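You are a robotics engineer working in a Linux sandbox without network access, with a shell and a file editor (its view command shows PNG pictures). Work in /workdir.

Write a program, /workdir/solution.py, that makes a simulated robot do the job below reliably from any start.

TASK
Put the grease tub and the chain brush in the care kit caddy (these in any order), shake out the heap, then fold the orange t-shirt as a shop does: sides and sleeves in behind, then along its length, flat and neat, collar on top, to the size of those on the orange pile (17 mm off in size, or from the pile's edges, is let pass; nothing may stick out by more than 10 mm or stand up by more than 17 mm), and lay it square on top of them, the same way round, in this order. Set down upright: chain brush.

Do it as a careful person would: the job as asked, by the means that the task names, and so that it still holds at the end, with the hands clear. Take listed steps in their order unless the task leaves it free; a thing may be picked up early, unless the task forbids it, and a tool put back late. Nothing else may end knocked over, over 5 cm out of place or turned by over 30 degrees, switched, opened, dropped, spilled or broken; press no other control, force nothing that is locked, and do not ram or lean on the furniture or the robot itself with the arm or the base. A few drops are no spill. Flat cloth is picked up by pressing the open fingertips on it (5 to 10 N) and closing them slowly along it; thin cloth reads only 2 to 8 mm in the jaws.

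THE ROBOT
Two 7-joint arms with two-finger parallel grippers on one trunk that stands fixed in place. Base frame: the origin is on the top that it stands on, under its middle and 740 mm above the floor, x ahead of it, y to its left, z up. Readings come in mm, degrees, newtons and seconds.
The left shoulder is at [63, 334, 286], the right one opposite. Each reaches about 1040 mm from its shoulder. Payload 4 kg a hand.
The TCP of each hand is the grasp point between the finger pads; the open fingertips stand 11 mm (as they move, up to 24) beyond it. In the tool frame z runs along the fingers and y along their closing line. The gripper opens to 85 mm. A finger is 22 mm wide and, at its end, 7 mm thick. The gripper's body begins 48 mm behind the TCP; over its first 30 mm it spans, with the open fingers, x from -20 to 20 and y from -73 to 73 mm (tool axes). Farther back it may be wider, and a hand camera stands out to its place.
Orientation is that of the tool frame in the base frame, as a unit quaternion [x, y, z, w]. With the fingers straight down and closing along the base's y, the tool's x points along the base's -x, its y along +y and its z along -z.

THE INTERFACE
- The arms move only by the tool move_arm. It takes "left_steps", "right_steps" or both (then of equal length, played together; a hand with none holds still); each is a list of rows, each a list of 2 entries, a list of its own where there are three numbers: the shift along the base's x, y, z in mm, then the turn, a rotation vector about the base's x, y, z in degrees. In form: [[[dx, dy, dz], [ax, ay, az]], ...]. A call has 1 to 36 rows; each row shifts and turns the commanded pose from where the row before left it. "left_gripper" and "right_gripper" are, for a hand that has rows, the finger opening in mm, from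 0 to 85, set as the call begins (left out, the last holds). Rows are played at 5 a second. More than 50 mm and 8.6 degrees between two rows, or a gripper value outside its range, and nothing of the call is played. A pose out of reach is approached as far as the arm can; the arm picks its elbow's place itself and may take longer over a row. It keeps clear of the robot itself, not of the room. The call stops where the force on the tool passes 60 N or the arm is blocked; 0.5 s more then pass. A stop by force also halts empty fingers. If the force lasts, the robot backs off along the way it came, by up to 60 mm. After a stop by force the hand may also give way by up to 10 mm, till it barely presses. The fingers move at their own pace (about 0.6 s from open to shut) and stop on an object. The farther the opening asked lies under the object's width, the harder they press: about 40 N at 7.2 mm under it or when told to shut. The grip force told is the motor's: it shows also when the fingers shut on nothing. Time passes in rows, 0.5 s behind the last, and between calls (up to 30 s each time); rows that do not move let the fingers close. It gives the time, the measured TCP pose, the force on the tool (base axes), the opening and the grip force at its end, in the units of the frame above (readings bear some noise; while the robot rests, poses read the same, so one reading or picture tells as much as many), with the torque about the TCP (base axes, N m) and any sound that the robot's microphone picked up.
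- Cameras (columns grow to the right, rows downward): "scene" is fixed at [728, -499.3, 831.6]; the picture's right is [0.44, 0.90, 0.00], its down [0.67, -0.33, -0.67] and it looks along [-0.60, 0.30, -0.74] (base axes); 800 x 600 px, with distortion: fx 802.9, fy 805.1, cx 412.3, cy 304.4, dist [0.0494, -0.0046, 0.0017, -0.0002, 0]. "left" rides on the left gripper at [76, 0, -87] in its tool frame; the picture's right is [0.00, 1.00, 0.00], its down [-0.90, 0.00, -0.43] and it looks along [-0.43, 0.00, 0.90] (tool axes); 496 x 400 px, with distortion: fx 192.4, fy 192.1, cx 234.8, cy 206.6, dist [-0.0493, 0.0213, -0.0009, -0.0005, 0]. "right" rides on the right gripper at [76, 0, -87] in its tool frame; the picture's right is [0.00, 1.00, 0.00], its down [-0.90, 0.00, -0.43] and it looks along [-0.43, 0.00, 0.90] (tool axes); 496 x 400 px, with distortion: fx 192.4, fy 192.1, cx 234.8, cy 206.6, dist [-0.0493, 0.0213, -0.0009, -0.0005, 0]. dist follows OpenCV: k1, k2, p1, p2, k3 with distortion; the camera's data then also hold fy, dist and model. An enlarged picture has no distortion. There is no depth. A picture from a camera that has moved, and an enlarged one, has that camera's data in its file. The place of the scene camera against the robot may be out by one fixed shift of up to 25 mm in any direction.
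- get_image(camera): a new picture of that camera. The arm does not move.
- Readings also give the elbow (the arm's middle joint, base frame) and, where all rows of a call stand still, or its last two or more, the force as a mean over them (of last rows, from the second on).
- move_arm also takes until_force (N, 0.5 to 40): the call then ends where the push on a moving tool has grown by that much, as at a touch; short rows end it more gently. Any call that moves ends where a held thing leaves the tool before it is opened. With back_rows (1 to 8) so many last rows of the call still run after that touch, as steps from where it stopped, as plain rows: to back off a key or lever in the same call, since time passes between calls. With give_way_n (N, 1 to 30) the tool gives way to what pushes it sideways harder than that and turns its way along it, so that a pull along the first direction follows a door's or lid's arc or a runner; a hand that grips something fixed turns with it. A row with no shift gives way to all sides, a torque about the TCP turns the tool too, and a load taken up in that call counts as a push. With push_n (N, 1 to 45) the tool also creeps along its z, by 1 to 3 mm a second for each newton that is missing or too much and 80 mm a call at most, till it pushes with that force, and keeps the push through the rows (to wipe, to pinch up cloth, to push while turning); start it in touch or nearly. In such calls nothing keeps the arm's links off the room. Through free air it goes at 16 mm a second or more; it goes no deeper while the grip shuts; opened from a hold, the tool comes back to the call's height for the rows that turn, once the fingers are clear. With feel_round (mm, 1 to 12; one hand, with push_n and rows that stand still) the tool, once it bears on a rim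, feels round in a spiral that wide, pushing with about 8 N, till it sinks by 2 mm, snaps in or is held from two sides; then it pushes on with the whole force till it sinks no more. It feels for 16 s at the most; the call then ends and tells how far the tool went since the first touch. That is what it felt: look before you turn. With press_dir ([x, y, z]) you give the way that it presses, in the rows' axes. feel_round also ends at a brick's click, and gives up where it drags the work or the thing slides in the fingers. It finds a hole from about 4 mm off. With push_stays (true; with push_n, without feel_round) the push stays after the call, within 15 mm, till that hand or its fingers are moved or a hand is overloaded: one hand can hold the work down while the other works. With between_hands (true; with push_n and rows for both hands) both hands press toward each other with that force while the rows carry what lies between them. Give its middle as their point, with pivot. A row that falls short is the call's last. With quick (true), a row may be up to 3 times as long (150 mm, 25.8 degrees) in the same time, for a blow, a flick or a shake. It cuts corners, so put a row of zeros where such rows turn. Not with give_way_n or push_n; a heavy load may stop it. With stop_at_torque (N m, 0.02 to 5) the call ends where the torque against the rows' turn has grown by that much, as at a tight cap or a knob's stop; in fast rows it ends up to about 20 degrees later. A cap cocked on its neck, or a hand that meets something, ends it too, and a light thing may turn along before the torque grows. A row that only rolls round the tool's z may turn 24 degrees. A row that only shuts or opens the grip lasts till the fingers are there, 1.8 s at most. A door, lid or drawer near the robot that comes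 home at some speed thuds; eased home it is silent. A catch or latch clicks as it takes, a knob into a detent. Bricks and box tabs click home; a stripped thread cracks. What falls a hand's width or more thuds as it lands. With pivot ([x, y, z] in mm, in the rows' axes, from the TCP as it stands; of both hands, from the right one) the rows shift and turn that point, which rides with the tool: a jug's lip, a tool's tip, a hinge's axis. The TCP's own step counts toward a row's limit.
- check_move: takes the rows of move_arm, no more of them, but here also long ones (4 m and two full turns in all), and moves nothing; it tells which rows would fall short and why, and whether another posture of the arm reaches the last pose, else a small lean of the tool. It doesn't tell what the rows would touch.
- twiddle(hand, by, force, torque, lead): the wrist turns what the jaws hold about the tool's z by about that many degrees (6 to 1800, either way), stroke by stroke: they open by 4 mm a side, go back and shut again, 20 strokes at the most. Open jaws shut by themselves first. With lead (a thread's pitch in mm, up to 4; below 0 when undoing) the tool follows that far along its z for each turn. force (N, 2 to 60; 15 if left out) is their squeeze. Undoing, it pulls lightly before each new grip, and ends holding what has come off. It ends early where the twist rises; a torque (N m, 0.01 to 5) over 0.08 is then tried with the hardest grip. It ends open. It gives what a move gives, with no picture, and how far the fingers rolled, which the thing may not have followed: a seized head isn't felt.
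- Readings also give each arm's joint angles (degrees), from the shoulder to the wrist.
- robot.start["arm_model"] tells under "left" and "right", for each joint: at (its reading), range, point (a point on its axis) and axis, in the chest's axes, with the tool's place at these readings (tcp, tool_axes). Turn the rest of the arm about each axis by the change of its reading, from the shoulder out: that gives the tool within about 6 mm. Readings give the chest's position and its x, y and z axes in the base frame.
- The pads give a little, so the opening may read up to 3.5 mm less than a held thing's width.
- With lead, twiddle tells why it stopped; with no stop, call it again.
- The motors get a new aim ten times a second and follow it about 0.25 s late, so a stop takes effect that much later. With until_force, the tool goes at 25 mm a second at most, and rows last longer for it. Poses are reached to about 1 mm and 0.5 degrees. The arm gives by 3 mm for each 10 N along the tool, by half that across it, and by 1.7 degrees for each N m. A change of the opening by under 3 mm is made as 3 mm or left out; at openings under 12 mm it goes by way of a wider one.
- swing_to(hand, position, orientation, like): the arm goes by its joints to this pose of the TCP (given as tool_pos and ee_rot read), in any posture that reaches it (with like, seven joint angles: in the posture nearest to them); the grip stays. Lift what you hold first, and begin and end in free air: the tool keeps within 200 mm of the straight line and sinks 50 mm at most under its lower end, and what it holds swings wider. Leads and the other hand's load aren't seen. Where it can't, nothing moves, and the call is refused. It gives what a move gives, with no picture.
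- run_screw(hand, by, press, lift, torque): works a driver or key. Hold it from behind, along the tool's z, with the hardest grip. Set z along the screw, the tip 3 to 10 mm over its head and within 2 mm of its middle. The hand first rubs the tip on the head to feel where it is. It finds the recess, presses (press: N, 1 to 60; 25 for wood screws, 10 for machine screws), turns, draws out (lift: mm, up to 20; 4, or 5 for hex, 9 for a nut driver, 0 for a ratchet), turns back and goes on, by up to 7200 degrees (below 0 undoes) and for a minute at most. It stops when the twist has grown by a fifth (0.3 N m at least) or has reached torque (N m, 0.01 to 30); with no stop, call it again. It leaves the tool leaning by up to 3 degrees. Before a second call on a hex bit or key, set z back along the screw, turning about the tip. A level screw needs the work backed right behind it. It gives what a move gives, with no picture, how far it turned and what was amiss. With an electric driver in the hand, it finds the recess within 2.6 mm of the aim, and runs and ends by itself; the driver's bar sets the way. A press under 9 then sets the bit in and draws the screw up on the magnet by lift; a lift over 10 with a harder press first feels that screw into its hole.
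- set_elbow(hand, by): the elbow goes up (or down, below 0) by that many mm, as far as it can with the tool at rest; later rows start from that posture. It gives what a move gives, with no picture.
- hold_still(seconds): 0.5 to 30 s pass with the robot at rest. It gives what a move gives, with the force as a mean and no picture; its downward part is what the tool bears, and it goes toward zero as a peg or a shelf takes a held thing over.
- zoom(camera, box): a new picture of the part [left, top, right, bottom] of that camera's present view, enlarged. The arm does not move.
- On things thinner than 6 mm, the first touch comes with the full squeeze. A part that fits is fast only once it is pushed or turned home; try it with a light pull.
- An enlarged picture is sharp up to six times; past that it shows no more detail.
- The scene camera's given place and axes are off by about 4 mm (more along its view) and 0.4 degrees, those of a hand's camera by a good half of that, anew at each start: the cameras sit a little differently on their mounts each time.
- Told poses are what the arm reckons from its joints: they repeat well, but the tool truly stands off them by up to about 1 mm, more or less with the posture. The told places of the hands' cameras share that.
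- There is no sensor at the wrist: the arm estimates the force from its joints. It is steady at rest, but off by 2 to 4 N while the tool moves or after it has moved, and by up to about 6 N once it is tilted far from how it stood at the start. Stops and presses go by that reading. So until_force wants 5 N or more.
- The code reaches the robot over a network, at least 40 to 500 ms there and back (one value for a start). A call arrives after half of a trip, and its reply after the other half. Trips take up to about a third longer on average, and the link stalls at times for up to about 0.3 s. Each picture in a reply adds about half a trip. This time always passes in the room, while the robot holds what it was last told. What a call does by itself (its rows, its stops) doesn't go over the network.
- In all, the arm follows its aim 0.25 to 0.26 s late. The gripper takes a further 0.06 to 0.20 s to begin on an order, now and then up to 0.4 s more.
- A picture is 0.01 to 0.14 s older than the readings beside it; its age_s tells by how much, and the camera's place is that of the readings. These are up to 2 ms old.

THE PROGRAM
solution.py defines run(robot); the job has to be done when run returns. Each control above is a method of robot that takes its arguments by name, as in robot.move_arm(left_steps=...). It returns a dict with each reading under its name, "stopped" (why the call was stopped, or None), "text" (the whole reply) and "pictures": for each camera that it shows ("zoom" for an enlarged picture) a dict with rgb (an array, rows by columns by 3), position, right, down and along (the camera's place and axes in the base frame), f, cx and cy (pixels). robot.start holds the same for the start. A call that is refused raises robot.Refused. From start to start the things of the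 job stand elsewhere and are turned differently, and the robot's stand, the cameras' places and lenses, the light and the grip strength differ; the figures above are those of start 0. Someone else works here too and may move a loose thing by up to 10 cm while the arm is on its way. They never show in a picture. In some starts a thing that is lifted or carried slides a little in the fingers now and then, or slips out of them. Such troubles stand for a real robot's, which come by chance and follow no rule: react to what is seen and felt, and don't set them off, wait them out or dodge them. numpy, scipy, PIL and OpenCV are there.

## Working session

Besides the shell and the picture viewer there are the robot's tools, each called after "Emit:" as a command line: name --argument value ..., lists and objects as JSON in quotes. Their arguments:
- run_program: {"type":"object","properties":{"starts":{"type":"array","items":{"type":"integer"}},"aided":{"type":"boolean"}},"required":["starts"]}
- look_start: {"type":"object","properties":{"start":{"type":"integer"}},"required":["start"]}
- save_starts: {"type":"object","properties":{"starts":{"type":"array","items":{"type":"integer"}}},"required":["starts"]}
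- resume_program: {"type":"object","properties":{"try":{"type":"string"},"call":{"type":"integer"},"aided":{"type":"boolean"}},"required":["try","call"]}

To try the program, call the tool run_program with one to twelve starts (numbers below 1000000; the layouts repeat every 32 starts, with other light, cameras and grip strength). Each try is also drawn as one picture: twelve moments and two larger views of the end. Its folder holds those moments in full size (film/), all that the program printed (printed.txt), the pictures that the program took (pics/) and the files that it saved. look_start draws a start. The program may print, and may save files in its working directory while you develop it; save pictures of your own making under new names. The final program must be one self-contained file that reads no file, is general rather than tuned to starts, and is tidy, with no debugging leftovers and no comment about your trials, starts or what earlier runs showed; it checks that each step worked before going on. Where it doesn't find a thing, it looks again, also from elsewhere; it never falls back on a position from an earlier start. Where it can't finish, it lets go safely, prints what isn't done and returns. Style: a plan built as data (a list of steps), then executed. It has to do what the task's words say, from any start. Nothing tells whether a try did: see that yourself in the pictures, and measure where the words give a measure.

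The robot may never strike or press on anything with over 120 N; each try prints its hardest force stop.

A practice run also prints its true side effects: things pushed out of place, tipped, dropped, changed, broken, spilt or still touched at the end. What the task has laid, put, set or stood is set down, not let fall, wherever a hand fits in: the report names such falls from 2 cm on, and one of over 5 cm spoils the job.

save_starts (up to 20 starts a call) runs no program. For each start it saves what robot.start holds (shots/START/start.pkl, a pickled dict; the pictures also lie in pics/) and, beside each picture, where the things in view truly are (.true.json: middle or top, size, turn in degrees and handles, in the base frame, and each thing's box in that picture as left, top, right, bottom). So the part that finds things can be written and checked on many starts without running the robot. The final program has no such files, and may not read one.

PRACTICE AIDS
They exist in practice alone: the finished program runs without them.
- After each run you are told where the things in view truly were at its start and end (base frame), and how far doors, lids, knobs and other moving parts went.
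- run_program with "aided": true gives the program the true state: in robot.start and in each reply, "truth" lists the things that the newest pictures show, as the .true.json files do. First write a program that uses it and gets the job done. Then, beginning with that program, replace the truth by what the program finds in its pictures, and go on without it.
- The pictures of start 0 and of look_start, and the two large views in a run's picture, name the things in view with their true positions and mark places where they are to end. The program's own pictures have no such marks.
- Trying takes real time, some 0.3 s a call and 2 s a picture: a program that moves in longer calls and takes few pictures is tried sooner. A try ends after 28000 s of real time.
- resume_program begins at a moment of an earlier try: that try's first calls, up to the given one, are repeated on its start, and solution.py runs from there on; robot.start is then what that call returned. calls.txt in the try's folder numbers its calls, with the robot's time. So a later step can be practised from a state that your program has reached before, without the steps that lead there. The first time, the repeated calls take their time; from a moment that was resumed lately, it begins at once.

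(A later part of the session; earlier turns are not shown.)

View /workdir/v/a.png

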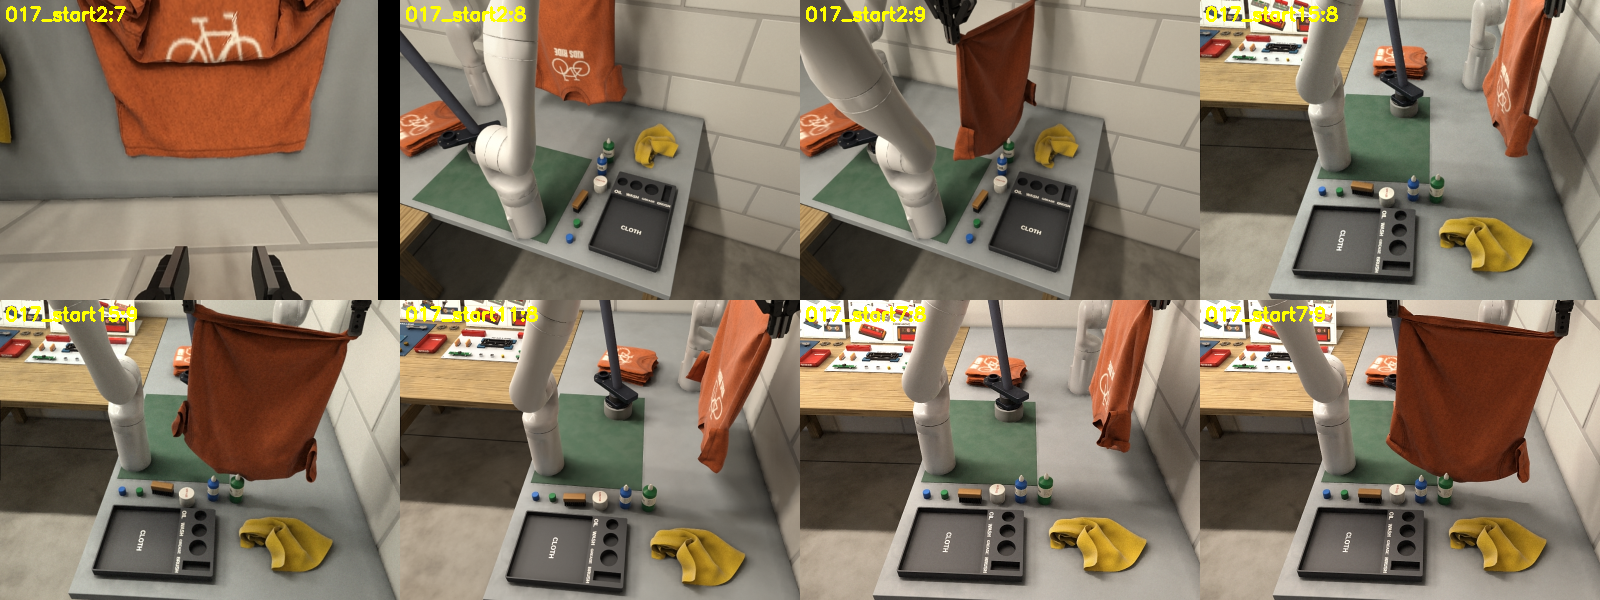

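```bash
cd /workdir && ls && cat build.sh && cat src/a_geometry.py
```

```text
big.py
build.sh
col.py
dev.py
ex.py
ex_unfold.py
exlib.py
fake.py
geo.py
ik.py
lib.py
lib0.py
mont.py
pics
pics.py
post.py
runs
shots
show.py
solution.py
src
start0
t1.py
t2.py
t3.py
tops.py
v
#!/bin/bash
cd /workdir; cat src/[a-y]_*.py src/z_dev.py "$@" > solution.py; python3 -c "import ast;ast.parse(open('solution.py').read())"; date
import cv2
import numpy as np
from scipy import ndimage
from scipy.optimize import least_squares
from scipy.spatial.transform import Rotation

# ---------------------------------------------------------------------------------------------
# Geometry. Work is done in the bench frame: u along the wall, v toward the wall, z up (mm).
# A hand's pose is [u, v, z, yaw, lean u, lean v]: the place of its shut fingertips, the direction
# of its camera's side, and the tilt (degrees) toward which its fingers point.
# ---------------------------------------------------------------------------------------------
BENCH = Rotation.from_euler("z", -45, degrees=True).as_matrix()
WALL = 450.0
HANDS = ("left", "right")
FOOT = {"left": (BENCH.T @ [60, 330, 0])[:2], "right": (BENCH.T @ [60, -330, 0])[:2]}
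SHOULDER_Z, UPPER_ARM, FOREARM, WRIST_TO_TIP, TCP_TO_TIP = 286.0, 421.0, 314.0, 334.0, 24.0
POST = np.array([[0, 0, 0, 0, 0, 35, 48], [-78, -78, 118, 44, 44, 102, 30], [-6, -6, 120, -150, -150, 940, 20]], float)


class Trouble(Exception):
    """A step did not go as planned."""


def other(hand):
    return "right" if hand == "left" else "left"


def norm(a):
    return np.linalg.norm(a, axis=-1)


def unit(a):
    a = np.asarray(a, float)
    return a / np.maximum(norm(a), 1e-9)[..., None]


def heading(d):
    return np.degrees(np.arctan2(d[1], d[0]))


def toward(angle):
    return np.array([np.cos(np.radians(angle)), np.sin(np.radians(angle))])


def left_of(d):
    return np.array([-d[1], d[0]])


def wrap(angle):
    return (angle + 180) % 360 - 180


def moved(q, by=(0, 0), up=0.0):
    shifted = np.array(q, float)
    shifted[:3] += [by[0], by[1], up]
    return shifted


def tool_axes(q):
    """The tool's axes (as columns) in the bench frame, for one pose or many."""
    q = np.asarray(q, float)
    zero = np.zeros_like(q[..., 0])
    tilt = Rotation.from_rotvec(np.stack([q[..., 5], -q[..., 4], zero], -1), degrees=True)
    turn = Rotation.from_rotvec(np.stack([zero, zero, q[..., 3]], -1), degrees=True)
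    return (tilt * turn).as_matrix() * [1, -1, -1]


def pose_from_reading(position, quaternion):
    axes = BENCH.T @ Rotation.from_quat(quaternion).as_matrix()
    lean = unit(axes[:2, 2]) * np.degrees(np.arccos(np.clip(-axes[2, 2], -1, 1)))
    upright = Rotation.from_rotvec([-lean[1], lean[0], 0], degrees=True).as_matrix() @ axes
    return np.array([*(BENCH.T @ position + TCP_TO_TIP * axes[:, 2]), heading(upright[:, 0]), *lean])


def in_range(hand, xy, yaw):
    """The same direction, counted so that the wrist's end stop is not crossed."""
    outward = heading(np.asarray(xy[:2]) - FOOT[hand])
    return outward + wrap(yaw - outward)


def upright_rod(xy, height, radius):
    """An obstacle, given like all others by two ends and a radius."""
    return [xy[0], xy[1], 0, xy[0], xy[1], max(height - 0.6 * radius, 1), radius]


class Chain:
    """An arm's joints: tells how the elbow will swing while the tool follows a path."""

    def __init__(self, model):
        chest = np.array([0, 0, SHOULDER_Z])
        self.zero = np.array(model["at"])
        self.points = (np.array(model["point"]) + chest) @ BENCH
        self.axes = unit(model["axis"]) @ BENCH
        self.tool = BENCH.T @ np.array(model["tool_axes"]).T
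        self.tip = (np.array(model["tcp"]) + chest) @ BENCH + TCP_TO_TIP * self.tool[:, 2]

    def place(self, joints):
        turns = Rotation.from_rotvec(self.axes * (joints - self.zero)[:, None], degrees=True).as_matrix()
        turned, shift, points, axes = np.eye(3), np.zeros(3), [], []
        for point, axis, turn in zip(self.points, self.axes, turns):
            points.append(turned @ point + shift)
            axes.append(turned @ axis)
            shift = shift + turned @ (point - turn @ point)
            turned = turned @ turn
        return turned @ self.tip + shift, turned @ self.tool, np.array(points), np.array(axes)

    def swivel(self, joints):
        """The elbow's angle from upright, about the line from the shoulder to the wrist."""
        points = self.place(joints)[2]
        line, elbow = unit(points[5] - points[1]), points[3] - points[1]
        upward = unit([0, 0, 1] - line * line[2])
        return np.arctan2(elbow @ np.cross(upward, line), elbow @ upward)

    def nearer(self, joints, q, free=1.0):
        """Joint angles that bring the tool nearer to a pose, with the least change."""
        tip, tool, points, axes = self.place(joints)
        jacobian = np.vstack([np.cross(axes, tip - points).T / 1000, axes.T]) * free
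        error = [*(q[:3] - tip) / 1000, *Rotation.from_matrix(tool_axes(q) @ tool.T).as_rotvec()]
        return joints + np.degrees(jacobian.T @ np.linalg.solve(jacobian @ jacobian.T + 1e-5 * np.eye(6), error))

    def follow(self, joints, start, poses):
        """The joint angles at each pose of a path."""
        result = []
        for before, after in zip([start, *poses], poses):
            for q in np.linspace(before, after, 4)[1:]:
                joints = self.nearer(joints, q)
            result.append(joints)
        return np.array(result)

    def untwisted(self, joints, q):
        """The joint angles for the same pose with the upper arm's twist taken out."""
        twist = np.arange(7) == 2
        for angle in np.repeat(np.linspace(joints[2], 0, 20), 2):
            joints = self.nearer(np.where(twist, angle, joints), q, ~twist)
        return joints


def hand_balls(opening):
    """Balls [x, y, z, radius] that cover a hand, in tool axes from its fingertips."""
    half = opening / 2
    balls = [[0, side * y, z, radius] for y, z, radius in
             ((half + 3, -12, 12), (half + 10, -46, 17), (0.3 * half + 40, -86, 21)) for side in (1, -1)]
    balls += [[0, 0, -99, 40], [0, 0, -144, 45], [0, 0, -199, 45], [0, 0, -264, 45], [0, 0, -334, 58],
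              [76, 0, -121, 20], [65, 28, -194, 24], [65, -28, -194, 24], [-52, 0, -134, 24]]
    return np.array(balls, float)


def arm_balls(hand, q, opening, swivel):
    """Balls [poses, balls, 4] that cover hand and arm, and the room that the joints have left."""
    q = np.atleast_2d(q)
    axes, own = tool_axes(q), hand_balls(opening)
    centres = q[:, None, :3] + np.einsum("nij,bj->nbi", axes, own[:, :3])
    shoulder = np.array([*FOOT[hand], SHOULDER_Z])
    wrist = q[:, :3] - WRIST_TO_TIP * axes[:, :, 2]
    span, line = norm(wrist - shoulder), unit(wrist - shoulder)
    along = np.clip((UPPER_ARM ** 2 - FOREARM ** 2 + span ** 2) / (2 * span), 0, UPPER_ARM)
    upward = unit([0, 0, 1] - line * line[:, 2:])
    swivel = np.reshape(swivel, (-1, 1))
    outward = np.cos(swivel) * upward + np.sin(swivel) * np.cross(upward, line)
    elbow = shoulder + line * along[:, None] + outward * np.sqrt(UPPER_ARM ** 2 - along ** 2)[:, None]
    share = np.array([0.25, 0.5, 0.75, 1.0])[None, :, None]
    forearm = wrist[:, None] + share * (elbow - wrist)[:, None]
    upper = shoulder + (share - 0.25) * (elbow - shoulder)[:, None]
    centres = np.concatenate([centres, forearm, upper], 1)
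    radii = np.broadcast_to(np.concatenate([own[:, 3], [45, 45, 48, 64, 66, 50, 50, 52]])[:, None], (*centres.shape[:2], 1))
    bend = np.degrees(np.arccos(np.clip(np.sum(unit(wrist - elbow) * axes[:, :, 2], 1), -1, 1)))
    offset = wrist[:, :2] - FOOT[hand]
    twist = np.abs(q[:, 3] - heading(offset.T))
    slack = np.min([span - 238, 732 - span, norm(offset) - 130, 3 * (117 - bend), 3 * (175 - twist)], 0)
    return np.concatenate([centres, radii], 2), slack


def gap_to_rods(balls, rods):
    gap = np.full(len(balls), np.inf)
    for rod in rods:
        offset, along = balls[..., :3] - rod[:3], rod[3:6] - rod[:3]
        nearest = np.clip(offset @ along / (along @ along), 0, 1)[..., None] * along
        gap = np.minimum(gap, (norm(offset - nearest) - balls[..., 3]).min(1) - rod[6])
    return gap


def gap_between(balls, others):
    a, b = balls[..., :3], others[..., :3]
    squares = np.sum(a * a, -1)[..., None] + np.sum(b * b, -1)[..., None, :] - 2 * a @ np.swapaxes(b, -1, -2)
    return (np.sqrt(np.maximum(squares, 0)) - balls[..., 3:] - others[..., None, :, 3]).min((-1, -2))


def clearances(hand, q, opening, swivel, things, other_arm):
    """How far each pose keeps the arm from its limits and from all that it could touch."""
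    balls, slack = arm_balls(hand, q, opening, swivel)
    gripper = balls[:, :len(hand_balls(opening))]
    column = np.array([upright_rod(FOOT[hand], 290, 50)])
    return {"joints": slack,
            "wall": (WALL - balls[..., 1] - balls[..., 3]).min(1),
            "bench": (gripper[:, 4:, 2] - gripper[:, 4:, 3]).min(1),
            "post": gap_to_rods(balls, POST),
            "itself": np.minimum(gap_to_rods(gripper, column), gap_between(gripper, balls[:, -4:])),
            "things": gap_to_rods(gripper, things),
            "other arm": gap_between(balls, other_arm)}


def block_rods(centre, angle, size, height):
    """Rods that fill a flat block whose length points along the angle."""
    along, radius = toward(angle), height / 2
    ends = [centre + side * (size[1] / 2 - 0.6 * radius) * along for side in (1, -1)]
    offsets = np.linspace(-1, 1, 5) * (size[0] / 2 - 0.6 * radius)
    return [[*(ends[0] + k * left_of(along)), radius, *(ends[1] + k * left_of(along)), radius, radius + 3] for k in offsets]
```

```bash
cd /workdir && cat src/b_arms.py src/c_vision.py
```

```text
# ---------------------------------------------------------------------------------------------
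# Motion. A stop is [u, v, z, yaw]; the lean that keeps the arm clear is worked out here.
# ---------------------------------------------------------------------------------------------
LEANS = np.array([[0.0, 0.0]] + [tilt * toward(a) for tilt in (4, 8, 13, 18, 24, 30, 37, 45, 54)
                                 for a in np.arange(0, 360, 15 if tilt > 10 else 30)])
LEAN_CHANGE = norm(LEANS[:, None] - LEANS)
MARGIN = 24.0
STEP, TURN = 46.0, 8.4


class Arms:
    """Moves both hands and keeps the newest readings."""

    def __init__(self, robot):
        self.robot = robot
        self.reading = dict(robot.start)
        self.chain = {hand: Chain(robot.start["arm_model"][hand]) for hand in HANDS}
        self.things = np.zeros((0, 7))
        self.aim = {}
        for hand in HANDS:
            q = self.measured(hand)
            expected = heading(q[:2] - FOOT[hand]) + self.joints(hand)[6] * (-1 if hand == "left" else 1)
            q[3] = expected + wrap(q[3] - expected)
            self.aim[hand] = q

    def measured(self, hand):
        q = pose_from_reading(self.reading[hand + "_tool_pos"], self.reading[hand + "_ee_rot"])
        if hand in self.aim:
            q[3] = self.aim[hand][3] + wrap(q[3] - self.aim[hand][3])
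        return q

    def joints(self, hand):
        return np.array(self.reading[hand + "_joint angles"], float)

    def gap(self, hand):
        return self.reading[hand + "_finger_gap"]

    def force(self, hand):
        return BENCH.T @ self.reading[hand + "_force"]

    def plan(self, stops, opening=None, level=False, spacing=2 * STEP):
        """Poses through the stops, with the least lean that keeps both arms clear.
        With level, the last pose has both fingertips at one height."""
        count = max(len(places) for places in stops.values())
        paths = {hand: [self.aim[hand][:4]] for hand in HANDS}
        for i in range(count):
            goals = {hand: stops[hand][min(i, len(stops[hand]) - 1)] if hand in stops else paths[hand][0] for hand in HANDS}
            moves = [np.array(goals[hand], float) - paths[hand][-1] for hand in HANDS]
            parts = int(np.ceil(max(max(norm(d[:3]) / spacing, abs(d[3]) / (3.8 * TURN), 1) for d in moves)))
            for hand in HANDS:
                paths[hand] += list(np.linspace(paths[hand][-1], goals[hand], parts + 1)[1:])
        count = len(paths["left"]) - 1
        poses = {hand: np.column_stack([paths[hand][1:], np.tile(self.aim[hand][4:] * (hand not in stops), (count, 1))])
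                 for hand in HANDS}
        swivel = {hand: np.full(count, self.chain[hand].swivel(self.joints(hand))) for hand in HANDS}
        width = {hand: max(self.gap(hand), (opening or 0) * (hand in stops)) for hand in HANDS}
        for _ in range(2):
            for hand in stops:
                neighbour = arm_balls(other(hand), poses[other(hand)], width[other(hand)], swivel[other(hand)])[0]
                poses[hand] = self.lean_along(hand, poses[hand], width[hand], swivel[hand], neighbour, level)
                joints = self.chain[hand].follow(self.joints(hand), self.aim[hand], poses[hand])
                swivel[hand] = np.array([self.chain[hand].swivel(angles) for angles in joints])
        return {hand: poses[hand] for hand in stops}

    def lean_along(self, hand, poses, opening, swivel, neighbour, level):
        """The cheapest sequence of leans along a path."""
        change = 0.4 * LEAN_CHANGE + 0.02 * LEAN_CHANGE ** 2
        first = norm(LEANS - self.aim[hand][4:])
        total, choices = 0.4 * first + 0.02 * first ** 2, []
        for i, q in enumerate(poses):
            options = np.column_stack([np.tile(q[:4], (len(LEANS), 1)), LEANS])
            room = np.array(list(clearances(hand, options, opening, swivel[i], self.things, neighbour[i]).values()))
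            lack = np.maximum(MARGIN - room, 0)
            cost = 0.5 * norm(LEANS) + np.sum(0.6 * lack + 0.12 * lack ** 2, 0)
            if level and i == len(poses) - 1:
                cost += 2.5 * np.abs(LEANS @ left_of(toward(q[3]))) + 0.5 * norm(LEANS)
            if i:
                choices.append(np.argmin(total + change, 1))
                total = np.min(total + change, 1)
            total = total + cost
        picked = [np.argmin(total)]
        for choice in reversed(choices):
            picked.append(choice[picked[-1]])
        return np.column_stack([poses[:, :4], LEANS[picked[::-1]]])

    def travel(self, stops, step=STEP, grip=None):
        """Takes one hand or both through their stops."""
        stops = {hand: np.atleast_2d(np.array(places, float)) for hand, places in stops.items()}
        self.go(self.plan(stops, grip, spacing=2 * step), step=step, grip=grip)

    def cut(self, paths, step):
        """Cuts the hands' paths into poses that lie one row apart."""
        poses = {hand: [self.aim[hand].copy()] for hand in paths}
        for hand in paths:
            if self.aim[hand][2] > 30 and not 0.5 < self.gap(hand) < 15:
                poses[hand][0][:3] += np.clip(self.measured(hand)[:3] - self.aim[hand][:3], -1.5, 1.5)
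        for i in range(max(len(path) for path in paths.values())):
            goals = {hand: path[min(i, len(path) - 1)] for hand, path in paths.items()}
            length = step[i] if np.ndim(step) else step
            moves = [goals[hand] - poses[hand][-1] for hand in paths]
            count = max(max(norm(d[:3]) / length, 1.02 * norm(d[3:]) / TURN, 1) for d in moves)
            for hand in paths:
                poses[hand] += list(np.linspace(poses[hand][-1], goals[hand], int(np.ceil(count - 0.01)) + 1)[1:])
        return {hand: np.array(chain) for hand, chain in poses.items()}

    def go(self, paths, step=STEP, grip=None, **options):
        """Takes the hands through their poses together. Tells whether a touch ended the move."""
        chains = self.cut({hand: np.atleast_2d(path) for hand, path in paths.items()}, step)
        count = len(next(iter(chains.values()))) - 1
        for first in range(0, count, 36):
            call = dict(options)
            for hand, chain in chains.items():
                part = chain[first:first + 37]
                axes = tool_axes(part)
                shifts = np.diff(part[:, :3] - TCP_TO_TIP * axes[:, :, 2], axis=0) @ BENCH.T
                turns = Rotation.from_matrix(BENCH @ axes[1:] @ np.swapaxes(BENCH @ axes[:-1], 1, 2))
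                call[hand + "_steps"] = np.stack([shifts, turns.as_rotvec(degrees=True)], 1).tolist()
                if grip is not None:
                    call[hand + "_gripper"] = float(grip)
                self.aim[hand] = part[-1].copy()
            before = {h: self.joints(h) for h in HANDS} #DEV
            reply = self.robot.move_arm(**call)
            self.reading.update(reply)
            trace_move(self, chains, first, reply, before, options) #DEV
            short = "out of reach" in reply["text"] and any(
                norm(self.measured(hand)[:3] - self.aim[hand][:3]) > 8 for hand in chains)
            if reply["stopped"] or short or "push_n" in options:
                for hand in chains:
                    self.aim[hand] = self.measured(hand)
                    self.aim[hand][2] -= 0.3 * max(self.force(hand)[2], 0)
            if reply["stopped"] and "as much as was asked" in reply["stopped"]:
                return True
            if reply["stopped"] or short:
                raise Trouble(reply["stopped"] or "a pose was out of reach")
        return False

    def grip(self, hands, opening, rows=2, **options):
        self.go({hand: [self.aim[hand]] * rows for hand in hands}, grip=opening, **options)

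    def untwist(self, hand):
        """Brings the elbow back over the arm's line. The hand has to be in free air."""
        joints = self.joints(hand)
        if abs(joints[2]) > 12:
            self.reading.update(self.robot.swing_to(
                hand=hand, position=list(self.reading[hand + "_tool_pos"]), orientation=list(self.reading[hand + "_ee_rot"]),
                like=self.chain[hand].untwisted(joints, self.aim[hand]).tolist()))
            DEV["calls"] = DEV.get("calls", 0) + 1; log("#%d untwist" % DEV["calls"], hand, joints.round(), self.joints(hand).round(), self.reading["time_s"], np.round(self.measured(hand) - self.aim[hand], 1), self.reading["text"][:80].split("\n")[0]) #DEV
            self.aim[hand] = self.measured(hand)

    def look(self, camera, box=None):
        if box is None:
            reply = self.robot.get_image(camera=camera)
        else:
            reply = self.robot.zoom(camera=camera, box=[int(round(side)) for side in box])
        trace_picture(self, camera, box, reply) #DEV
        return View(reply["pictures"][camera if box is None else "zoom"])


# ---------------------------------------------------------------------------------------------
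# Pictures
# ---------------------------------------------------------------------------------------------
class View:
    """A picture with its camera, in the bench frame."""

    def __init__(self, picture):
        self.rgb = np.ascontiguousarray(picture["rgb"])
        self.eye = BENCH.T @ picture["position"]
        self.axes = np.array([picture["right"], picture["down"], picture["along"]]) @ BENCH
        self.matrix = np.array([[picture["f"], 0, picture["cx"]],
                                [0, picture.get("fy", picture["f"]), picture["cy"]], [0, 0, 1.0]])
        self.dist = np.zeros(5) if picture.get("dist") is None else np.array(picture["dist"], float)

    def project(self, points):
        local = (np.asarray(points, float) - self.eye) @ self.axes.T
        depth = np.maximum(local[..., 2], 1e-3)
        x, y = np.clip(local[..., 0] / depth, -3, 3), np.clip(local[..., 1] / depth, -3, 3)
        k1, k2, p1, p2, k3 = self.dist
        r2 = x * x + y * y
        gain = 1 + np.minimum(r2, 3) * (k1 + np.minimum(r2, 3) * (k2 + np.minimum(r2, 3) * k3))
        x, y = (x * gain + 2 * p1 * x * y + p2 * (r2 + 2 * x * x),
                y * gain + p1 * (r2 + 2 * y * y) + 2 * p2 * x * y)
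        return np.stack([x, y], -1) * np.diag(self.matrix)[:2] + self.matrix[:2, 2]

    def rays(self, pixels):
        flat = cv2.undistortPoints(np.asarray(pixels, float).reshape(-1, 1, 2), self.matrix, self.dist)[:, 0]
        return np.column_stack([flat, np.ones(len(flat))]) @ self.axes

    def on_level(self, pixels, z):
        rays = self.rays(pixels)
        return (self.eye + rays * ((z - self.eye[2]) / np.minimum(rays[:, 2:], -1e-3)))[:, :2]

    def box_round(self, points, border=6):
        pixels = self.project(points)
        size = self.rgb.shape[1::-1]
        return [*np.clip(pixels.min(0) - border, 0, size), *np.clip(pixels.max(0) + border, 0, size)]

    def plan(self, low, high, z, scale=1.0):
        return Plan(self, low, high, z, scale)


class Plan:
    """A picture laid onto the level z, seen from above: columns along u, rows along v."""

    def __init__(self, view, low, high, z, scale):
        self.low, self.scale, self.eye, self.z = np.array(low, float), scale, view.eye, z
        u, v = np.meshgrid(np.arange(low[0], high[0], scale), np.arange(low[1], high[1], scale))
        pixels = view.project(np.stack([u, v, np.full_like(u, z)], -1)).astype(np.float32)
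        self.grid = np.stack([u, v], -1)
        self.rgb = cv2.remap(view.rgb, pixels[..., 0], pixels[..., 1], cv2.INTER_LINEAR)
        self.seen = np.all((pixels > 1) & (pixels < np.array(view.rgb.shape[1::-1]) - 2), -1)

    def place(self, pixels):
        return self.low + np.asarray(pixels, float) * self.scale

    def sample(self, image, points, order=1):
        index = (np.asarray(points) - self.low) / self.scale
        return ndimage.map_coordinates(image, [index[..., 1], index[..., 0]], order=order, mode="nearest")


def disc(radius):
    size = 2 * int(round(radius)) + 1
    return cv2.getStructuringElement(cv2.MORPH_ELLIPSE, (size, size))


def opened(mask, radius):
    return cv2.morphologyEx(mask.astype(np.uint8), cv2.MORPH_OPEN, disc(radius)) > 0


def closed(mask, radius):
    return cv2.morphologyEx(mask.astype(np.uint8), cv2.MORPH_CLOSE, disc(radius)) > 0


def grown(mask, radius):
    return cv2.dilate(mask.astype(np.uint8), disc(radius)) > 0


def blobs(mask, least):
    """The connected parts of a mask with at least so many pixels, the largest first."""
    count, labels, stats, _ = cv2.connectedComponentsWithStats(mask.astype(np.uint8))
    order = 1 + np.argsort(-stats[1:, cv2.CC_STAT_AREA])
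    return [labels == k for k in order if stats[k, cv2.CC_STAT_AREA] >= least]


def warm_hue(rgb):
    """Hue from red (0) to yellow (1), saturation and redness of each pixel."""
    r, g, b = cv2.split(cv2.GaussianBlur(rgb, (0, 0), 0.8).astype(np.float32))
    return (g - b) / np.maximum(r - b, 1), (r - b) / np.maximum(r, 1), r


def orange(rgb):
    hue, saturation, red = warm_hue(rgb)
    return (hue < 0.46) & (hue > 0.05) & (saturation > 0.5) & (red > 38)


def cloth_mask(plan):
    """The largest orange patch of a plan, its print included."""
    parts = blobs(opened(orange(plan.rgb) & plan.seen, 1), 400 / plan.scale ** 2)
    if not parts:
        raise Trouble("the shirt is not in view")
    return ndimage.binary_fill_holes(closed(parts[0], 3 / plan.scale))


def cloth_tip(plan, mask, direction, sharp=0.0):
    """The corner that reaches farthest in a direction, and the way it points.
    sharp favours pointed corners over round folds."""
    mask = opened(mask, 1.5 / plan.scale)
    points = plan.grid[mask]
    score = points @ unit(direction)
    if sharp:
        score += sharp * plan.scale * ndimage.distance_transform_edt(~opened(mask, 22 / plan.scale))[mask]
    tip = points[score > score.max() - 2].mean(0)
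    for _ in range(2):
        near = points[norm(points - tip) < 28]
        outward = unit(tip - near.mean(0))
        reach = near @ outward
        tip = near[reach > reach.max() - 1].mean(0)
    return tip, outward


def lowest_hanging(view, xy, top):
    """The height of the lower end of the cloth that hangs from the place xy."""
    rows, columns = np.nonzero(opened(orange(view.rgb), 1))
    if len(rows) < 50:
        raise Trouble("no shirt hangs from the hand")
    rays = view.rays(np.column_stack([columns, rows]))
    reach = (rays[:, :2] @ (xy - view.eye[:2])) / np.sum(rays[:, :2] ** 2, 1)
    points = view.eye + rays * reach[:, None]
    near = (reach > 0) & (norm(points[:, :2] - xy) < 110) & (points[:, 2] < top)
    if near.sum() < 50:
        raise Trouble("no shirt hangs from the hand")
    return np.sort(points[near, 2])[5]
```

```bash
cd /workdir && cat src/d_handling.py src/z_dev.py ex.py
```

```text
# ---------------------------------------------------------------------------------------------
# Looking at cloth and taking hold of it
# ---------------------------------------------------------------------------------------------
CAMERA_OUT, CAMERA_UP = 76.0, 111.0


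def nearest_yaw(hand, xy, direction, near, turns=(0, 180)):
    """The yaw along a line that lies nearest to another one and within the wrist's range."""
    outward = heading(np.asarray(xy[:2]) - FOOT[hand])
    return min((in_range(hand, xy, direction + turn) for turn in turns),
               key=lambda yaw: abs(yaw - near) + 1000 * (abs(yaw - outward) > 155))


def viewpoint(centre, height, yaw):
    """The stop at which a hand's camera stands over a place."""
    return [*(np.asarray(centre, float) + (0.08 * height - CAMERA_OUT) * toward(yaw)), height - CAMERA_UP, yaw]


def close_look(arms, camera, low, high, z=2.0):
    """An enlarged plan of a part of the bench."""
    corners = [[u, v, z] for u in (low[0], high[0]) for v in (low[1], high[1])]
    return arms.look(camera, arms.look(camera).box_round(corners)).plan(low, high, z)


def reach_down(arms, spots, opening, level=0.0):
    """Sets open fingertips on the cloth. A spot is [u, v, yaw]."""
    paths = arms.plan({hand: [[u, v, level + 55, yaw], [u, v, level, yaw]] for hand, (u, v, yaw) in spots.items()},
                      opening, level=True)
    for hand, path in paths.items():
        last = moved(path[-1], up=11 * abs(np.sin(np.radians(path[-1][4:] @ toward(path[-1][3])))) - 0.5)
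        paths[hand] = [*path[:-2], moved(last, up=50), moved(last, up=12), last]
    arms.go(paths, grip=opening, step=[STEP] * (len(paths[hand]) - 1) + [7])


def pinch(arms, spots, opening=40, level=0.0):
    """Pinches the cloth and tells whether each hand has it."""
    reach_down(arms, spots, opening, level)
    arms.grip(list(spots), 0)
    return all(holds_cloth(arms, hand) for hand in spots)


def holds_cloth(arms, hand):
    return 1.0 < arms.gap(hand) < 20


def shake(arms, across, times=2):
    """Both hands flick the hanging cloth to and fro."""
    swings = [(-50, 0), (50, -50)] * times + [(0, 0), (0, 0)]
    arms.go({hand: [moved(arms.aim[hand], out * across, up) for out, up in swings] for hand in HANDS}, step=149, quick=True)


def span(arms):
    return norm(arms.aim["right"][:3] - arms.aim["left"][:3])


def draw_taut(arms, most):
    """Moves the hands apart until the cloth between them is straight. Tells whether it is."""
    apart = unit(arms.aim["right"][:2] - arms.aim["left"][:2])
    ways = {"left": -apart, "right": apart}
    by = (most - span(arms)) / 2
    taut = arms.go({hand: moved(arms.aim[hand], by * way) for hand, way in ways.items()}, step=4, until_force=7)
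    if taut:
        arms.go({hand: moved(arms.aim[hand], -2.5 * way) for hand, way in ways.items()})
    return taut


def pair(centre, angle, width, z, yaws):
    """Stops for both hands, side by side: angle is the direction from the left one to the right one."""
    return {hand: [*(np.asarray(centre) + side * width / 2 * toward(angle)), z, yaw]
            for hand, side, yaw in zip(HANDS, (-1, 1), yaws)}


def in_turn(*pairs):
    return {hand: [stops[hand] for stops in pairs] for hand in HANDS}


import pickle, time, builtins
def log(*a):
    with open("log.txt", "a") as f: builtins.print(*a, file=f)
DEV = {"n": 0, "t": time.time(), "truth": None}
def dev_shirt(reply):
    for t in reply.get("truth") or []:
        if t["name"] == "orange t-shirt":
            DEV["truth"] = t
            return t
def dev_corners():
    t = DEV["truth"]
    return np.array([BENCH.T @ c for c in t["own_corners"] + [t["neck"]]])
def trace_move(arms, chains, first, reply, before, options):
    for line in reply["text"].split("\n"):
        if not line.startswith(("left_", "right_", "time_s", "chest", "left joints", "right joints", "stopped in row 1 (", "stops so")):
            log("   >", line[:200])
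    n = len(next(iter(chains.values()))[first:first + 37])
    full = {h: chains[h][first:first + 37] if h in chains else np.tile(arms.aim[h], (n, 1)) for h in HANDS}
    sw = {h: np.linspace(arms.chain[h].swivel(before[h]), arms.chain[h].swivel(arms.joints(h)), n) for h in HANDS}
    DEV["calls"] = DEV.get("calls", 0) + 1
    for h in chains:
        c = full[h]
        cl = clearances(h, c, arms.gap(h), sw[h], arms.things, arm_balls(other(h), full[other(h)], arms.gap(other(h)), sw[other(h)])[0])
        tight = {k: (int(v.min()), int(v.argmin())) for k, v in cl.items() if v.min() < 10}
        q = arms.measured(h)
        log("#%d %s %2d r%3.0f t%.1f" % (DEV["calls"], h[0], len(c) - 1, time.time() - DEV["t"], reply["time_s"]), np.round(q).astype(int).tolist(),
              "e%.1f" % norm(q[:3] - arms.aim[h][:3]), "F", np.round(arms.force(h)).astype(int).tolist(), "gap", arms.gap(h),
              options or "", "sw%d q7 %d" % (np.degrees(sw[h][-1]), arms.joints(h)[6]), ("TIGHT %s" % tight) if tight else "")
    DEV["t"] = time.time()
def trace_picture(arms, camera, box, reply):
    DEV["n"] += 1
    DEV["calls"] = DEV.get("calls", 0) + 1
    t = dev_shirt(reply)
    log("#%d pic" % DEV["calls"], DEV["n"], camera, "zoom" if box is not None else "", *([np.round(dev_corners()).astype(int).tolist(), "open", t["lies_open"], "top", t["top_z"]] if t else []))
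    p = dict(reply["pictures"][camera if box is None else "zoom"])
    p["rgb"] = cv2.imencode(".png", p["rgb"])[1]
    pickle.dump({"pic": p, "truth": reply.get("truth"), "aim": arms.aim, "camera": camera}, open("p%03d.pkl" % DEV["n"], "wb"))
    DEV["t"] = time.time()
def dev_draw(name, plan, mask=None, points=(), lines=()):
    im = np.ascontiguousarray(plan.rgb[:, :, ::-1])
    if mask is not None:
        cv2.drawContours(im, cv2.findContours(mask.astype(np.uint8), cv2.RETR_LIST, cv2.CHAIN_APPROX_NONE)[0], -1, (255, 255, 0), 1)
    px = lambda p: np.round((np.asarray(p)[..., :2] - plan.low) / plan.scale).astype(np.int32)
    for l in lines:
        cv2.polylines(im, [px(l)], True, (255, 0, 0), 1)
    for p in points:
        cv2.circle(im, tuple(px(p).tolist()), 4, (0, 255, 0), -1)
    cv2.imwrite("d%03d_%s.jpg" % (DEV["n"], name), im[::-1])

def dev_thing(robot, name, key="centre"):
    for t in robot.start.get("truth") or []:
        if t["name"] == name and key in t:
            return BENCH.T @ t[key]
def dev_variant(robot, n):
    return int(abs(robot.start["left_tool_pos"][0] + robot.start["right_tool_pos"][1]) * 10) % n

def dev_resume(robot, arms=None):
    if "arm_model" not in robot.start:
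        robot.start["arm_model"] = DEV_MODEL
DEV_MODEL = {'left': {'at': [46.39, 37.13, 1.99, 43.58, -1.21, 99.3, 134.96], 'range': [[-175.0, 175.0], [-126.0, 126.0], [-175.0, 175.0], [2.0, 145.0], [-175.0, 175.0], [-117.0, 117.0], [-175.0, 175.0]], 'point': [[60.0, 330.0, -128.3], [63.9, 333.7, 0.0], [156.1, 246.2, 167.8], [239.2, 149.7, 335.4], [380.1, -0.3, 369.0], [453.9, -74.3, 386.1], [453.8, -74.5, 218.6]], 'axis': [[0.0, 0.0, -1.0], [0.7241, 0.6897, 0.0], [0.4163, -0.4371, 0.7973], [0.7046, 0.7093, 0.0209], [0.6977, -0.6978, 0.1618], [0.7071, 0.7071, 0.0001], [0.0001, 0.0, -1.0]], 'slides': [False, False, False, False, False, False, False], 'tcp': [453.8, -74.5, 76.6], 'tool_axes': [[-1.0, -0.0006, -0.0001], [-0.0006, 1.0, 0.0], [0.0001, 0.0, -1.0]]}, 'right': {'at': [-13.77, 17.53, 31.51, 77.56, -9.08, 87.4, -135.48], 'range': [[-175.0, 175.0], [-126.0, 126.0], [-175.0, 175.0], [2.0, 145.0], [-175.0, 175.0], [-117.0, 117.0], [-175.0, 175.0]], 'point': [[60.0, -330.0, -128.3], [58.7, -335.2, 0.0], [118.7, -356.5, 200.6], [184.7, -367.0, 400.3], [337.6, -508.4, 389.8], [413.2, -582.5, 385.0], [413.3, -582.3, 217.6]], 'axis': [[0.0, 0.0, 1.0], [0.238, 0.9713, 0.0], [-0.2925, 0.0717, -0.9536], [0.6869, 0.7095, -0.1574], [-0.7126, 0.7001, 0.0453], [0.7008, 0.7134, 0.0003], [-0.0002, -0.0002, 1.0]], 'slides': [False, False, False, False, False, False, False], 'tcp': [413.4, -582.3, 75.5], 'tool_axes': [[-1.0, -0.0005, -0.0002], [-0.0005, 1.0, 0.0002], [0.0002, 0.0002, -1.0]]}}


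def run(robot):
    arms = Arms(robot)
    bottle = dev_thing(robot, "care kit caddy")
    bottle = 403 if bottle is None else bottle[0] - 145
    variant = dev_variant(robot, 3)
    log("bottle", bottle, "variant", variant)
    arms.things = np.array([upright_rod((bottle, 113), 98, 19), upright_rod((bottle, 50), 88, 16)] + block_rods(np.array([-255 + 0.6 * (bottle - 403), 30]), 85, (189, 229), 64))
    arms.travel({"left": [[200, 300, 356, -90], [-50, 180, 306, -60]], "right": [[520, 20, 356, 0], [330, 100, 376, 90]]}, grip=40)
    arms.untwist("right")
    plan = arms.look("right").plan((-100, 0), (600, 450), 20, 2)
    centre = plan.grid[cloth_mask(plan)].mean(0)
    arms.travel({"right": viewpoint(centre + [-20, 30], 360, 100)})
    top = close_look(arms, "right", centre - 180, centre + 180)
    mask = cloth_mask(top)
    tip, tip_out = cloth_tip(top, mask, toward(113), 3)
    fold, fold_out = cloth_tip(top, mask, toward(heading(tip - top.grid[mask].mean(0)) + 80))
    dev_draw("heap", top, mask, [tip, fold])
    unfold(arms, centre, tip - 11 * tip_out, tip_out, fold - 15 * fold_out, fold_out)
    plan = close_look(arms, "left", (0, 20), (330, 330))
    mask = cloth_mask(plan)
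    tip, out = cloth_tip(plan, mask, (-0.2, -1), 1)
    dev_draw("apex", plan, mask, [tip, tip - 15 * out])
    sleeves(arms, tip - 14 * out, out)
    plan = close_look(arms, "left", (-30, 200), (450, 450))
    mask = cloth_mask(plan)
    corners = {"left": cloth_tip(plan, mask, (-0.6, 1), 1), "right": cloth_tip(plan, mask, (0.6, 1), 1)}
    dev_draw("hem", plan, mask, [c[0] for c in corners.values()])
    hem(arms, corners, variant, bottle)
    close_look(arms, "left", (-200, -150), (480, 450))
    arms.look("scene")


def unfold(arms, c, tip, tip_out, fold, fold_out):
    left_yaw = nearest_yaw("left", fold, heading(fold_out), 0)
    right_yaw = nearest_yaw("right", tip, heading(tip_out), 90)
    arms.travel({"right": [c[0] + 130, 250, 250, 100], "left": [*fold, 150, left_yaw]})
    pinch(arms, {"left": (*fold, left_yaw)})
    arms.travel({"left": [[*(fold + 10 * fold_out), 12, left_yaw]], "right": [*tip, 100, right_yaw]})
    pinch(arms, {"right": (*tip, right_yaw)}, 34)
    arms.travel({"right": [[*(tip + [10, -10]), 86, right_yaw], [c[0] + 110, 290, 236, 45], [390, 260, 476, 0], [390, 120, 476, 0]],
                 "left": [[*(fold + 10 * fold_out), 76, left_yaw], [max(c[0] - 150, 20), 250, 236, 0], [60, 260, 476, 0], [60, 120, 476, 0]]})
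    arms.travel({"left": [[60, 150, 416, 0], [60, 380, 176, 0], [70, 385, 21, 0]], "right": [[390, 150, 416, 0], [390, 380, 176, 0], [380, 380, 116, 0]]}, step=40)
    arms.grip(["left"], 40)
    arms.travel({"left": [[65, 375, 126, 0], viewpoint((140, 150), 330, -60)]})


def sleeves(arms, spot, out):
    yaw = nearest_yaw("left", spot, heading(out), 60)
    arms.travel({"left": [*spot, 150, yaw]})
    pinch(arms, {"left": (*spot, yaw)})
    arms.travel({"left": [[*spot, 146, yaw], [-30, 290, 406, 0]], "right": [[400, 350, 226, 0], [440, 290, 406, 0]]})
    shake(arms, toward(90))
    arms.travel({"left": [[-30, 335, 376, 0], [-30, 325, 316, 0], [-30, 185, 186, 0], [80, 170, 40, 0]],
                 "right": [[440, 335, 376, 0], [440, 325, 316, 0], [435, 185, 186, 0], [290, 170, 40, 0]]}, step=40)
    arms.grip(HANDS, 40)
    arms.travel({"left": [[80, 170, 156, 0], viewpoint((200, 320), 380, -90)], "right": [[290, 170, 156, 0], [440, 150, 200, 100]]})


def hem(arms, corners, variant, bottle):
    spots = {}
    for hand, near in (("left", -45), ("right", 225)):
        tip, out = corners[hand]
        spots[hand] = (*(tip - 14 * out), nearest_yaw(hand, tip, heading(out), near))
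    arms.travel({hand: [u, v, 130, yaw] for hand, (u, v, yaw) in spots.items()})
    arms.untwist("right")
    pinch(arms, spots)
    arms.travel(in_turn(pair((210, 340), 0, 250, 150, (-20, 200)), pair((210, 290), 0, 250, 480, (0, 180))))
    log("taut", draw_taut(arms, 320), span(arms))
    width = span(arms)
    shake(arms, toward(90))
    arms.look("scene")
    axis = -17
    a = toward(axis)
    end = np.array([-30 + 0.75 * (bottle - 403), 260])
    turn = axis - 90
    yaws = np.array([0, 180])
    s0 = (420, 420, 450)[variant]
    z0 = (450, 470, 450)[variant]
    arms.travel(in_turn(*[pair(c, t, width, 480, yaws + t) for c, t in
                          (((200, 260), -20), ((200, 240), -40), ((200, 230), -60), ((215, 210), -80), ((250, 190), -95))],
                        pair(end + (s0 - 60) * a, turn, width, 470, yaws + turn)))
    arms.travel(pair(end + s0 * a, turn, width, z0, yaws + turn), step=15)
    arms.look("scene")
    bow = left_of(a)
    arms.travel(in_turn(pair(end + (s0 - 90) * a, turn, width, z0 - 70, yaws + turn),
                        pair(end + 150 * a + 25 * bow, turn, width, 190, yaws + turn),
                        pair(end + 40 * a + 10 * bow, turn, width, 70, yaws + turn + [-10, 20]),
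                        pair(end - 15 * a, turn, width, 8, yaws + turn + [-18, 45])), step=45)
    if variant != 1:
        arms.go({hand: moved(arms.aim[hand], up=-8) for hand in HANDS})
    arms.grip(HANDS, 40)
    arms.travel({"left": [moved(arms.aim["left"][:4], up=100), [0, 380, 250, -90], viewpoint((150, 170), 560, -90)],
                 "right": [moved(arms.aim["right"][:4], (20, 0), up=200), [200, 60, 250, 90], [480, -100, 300, 30]]})
```

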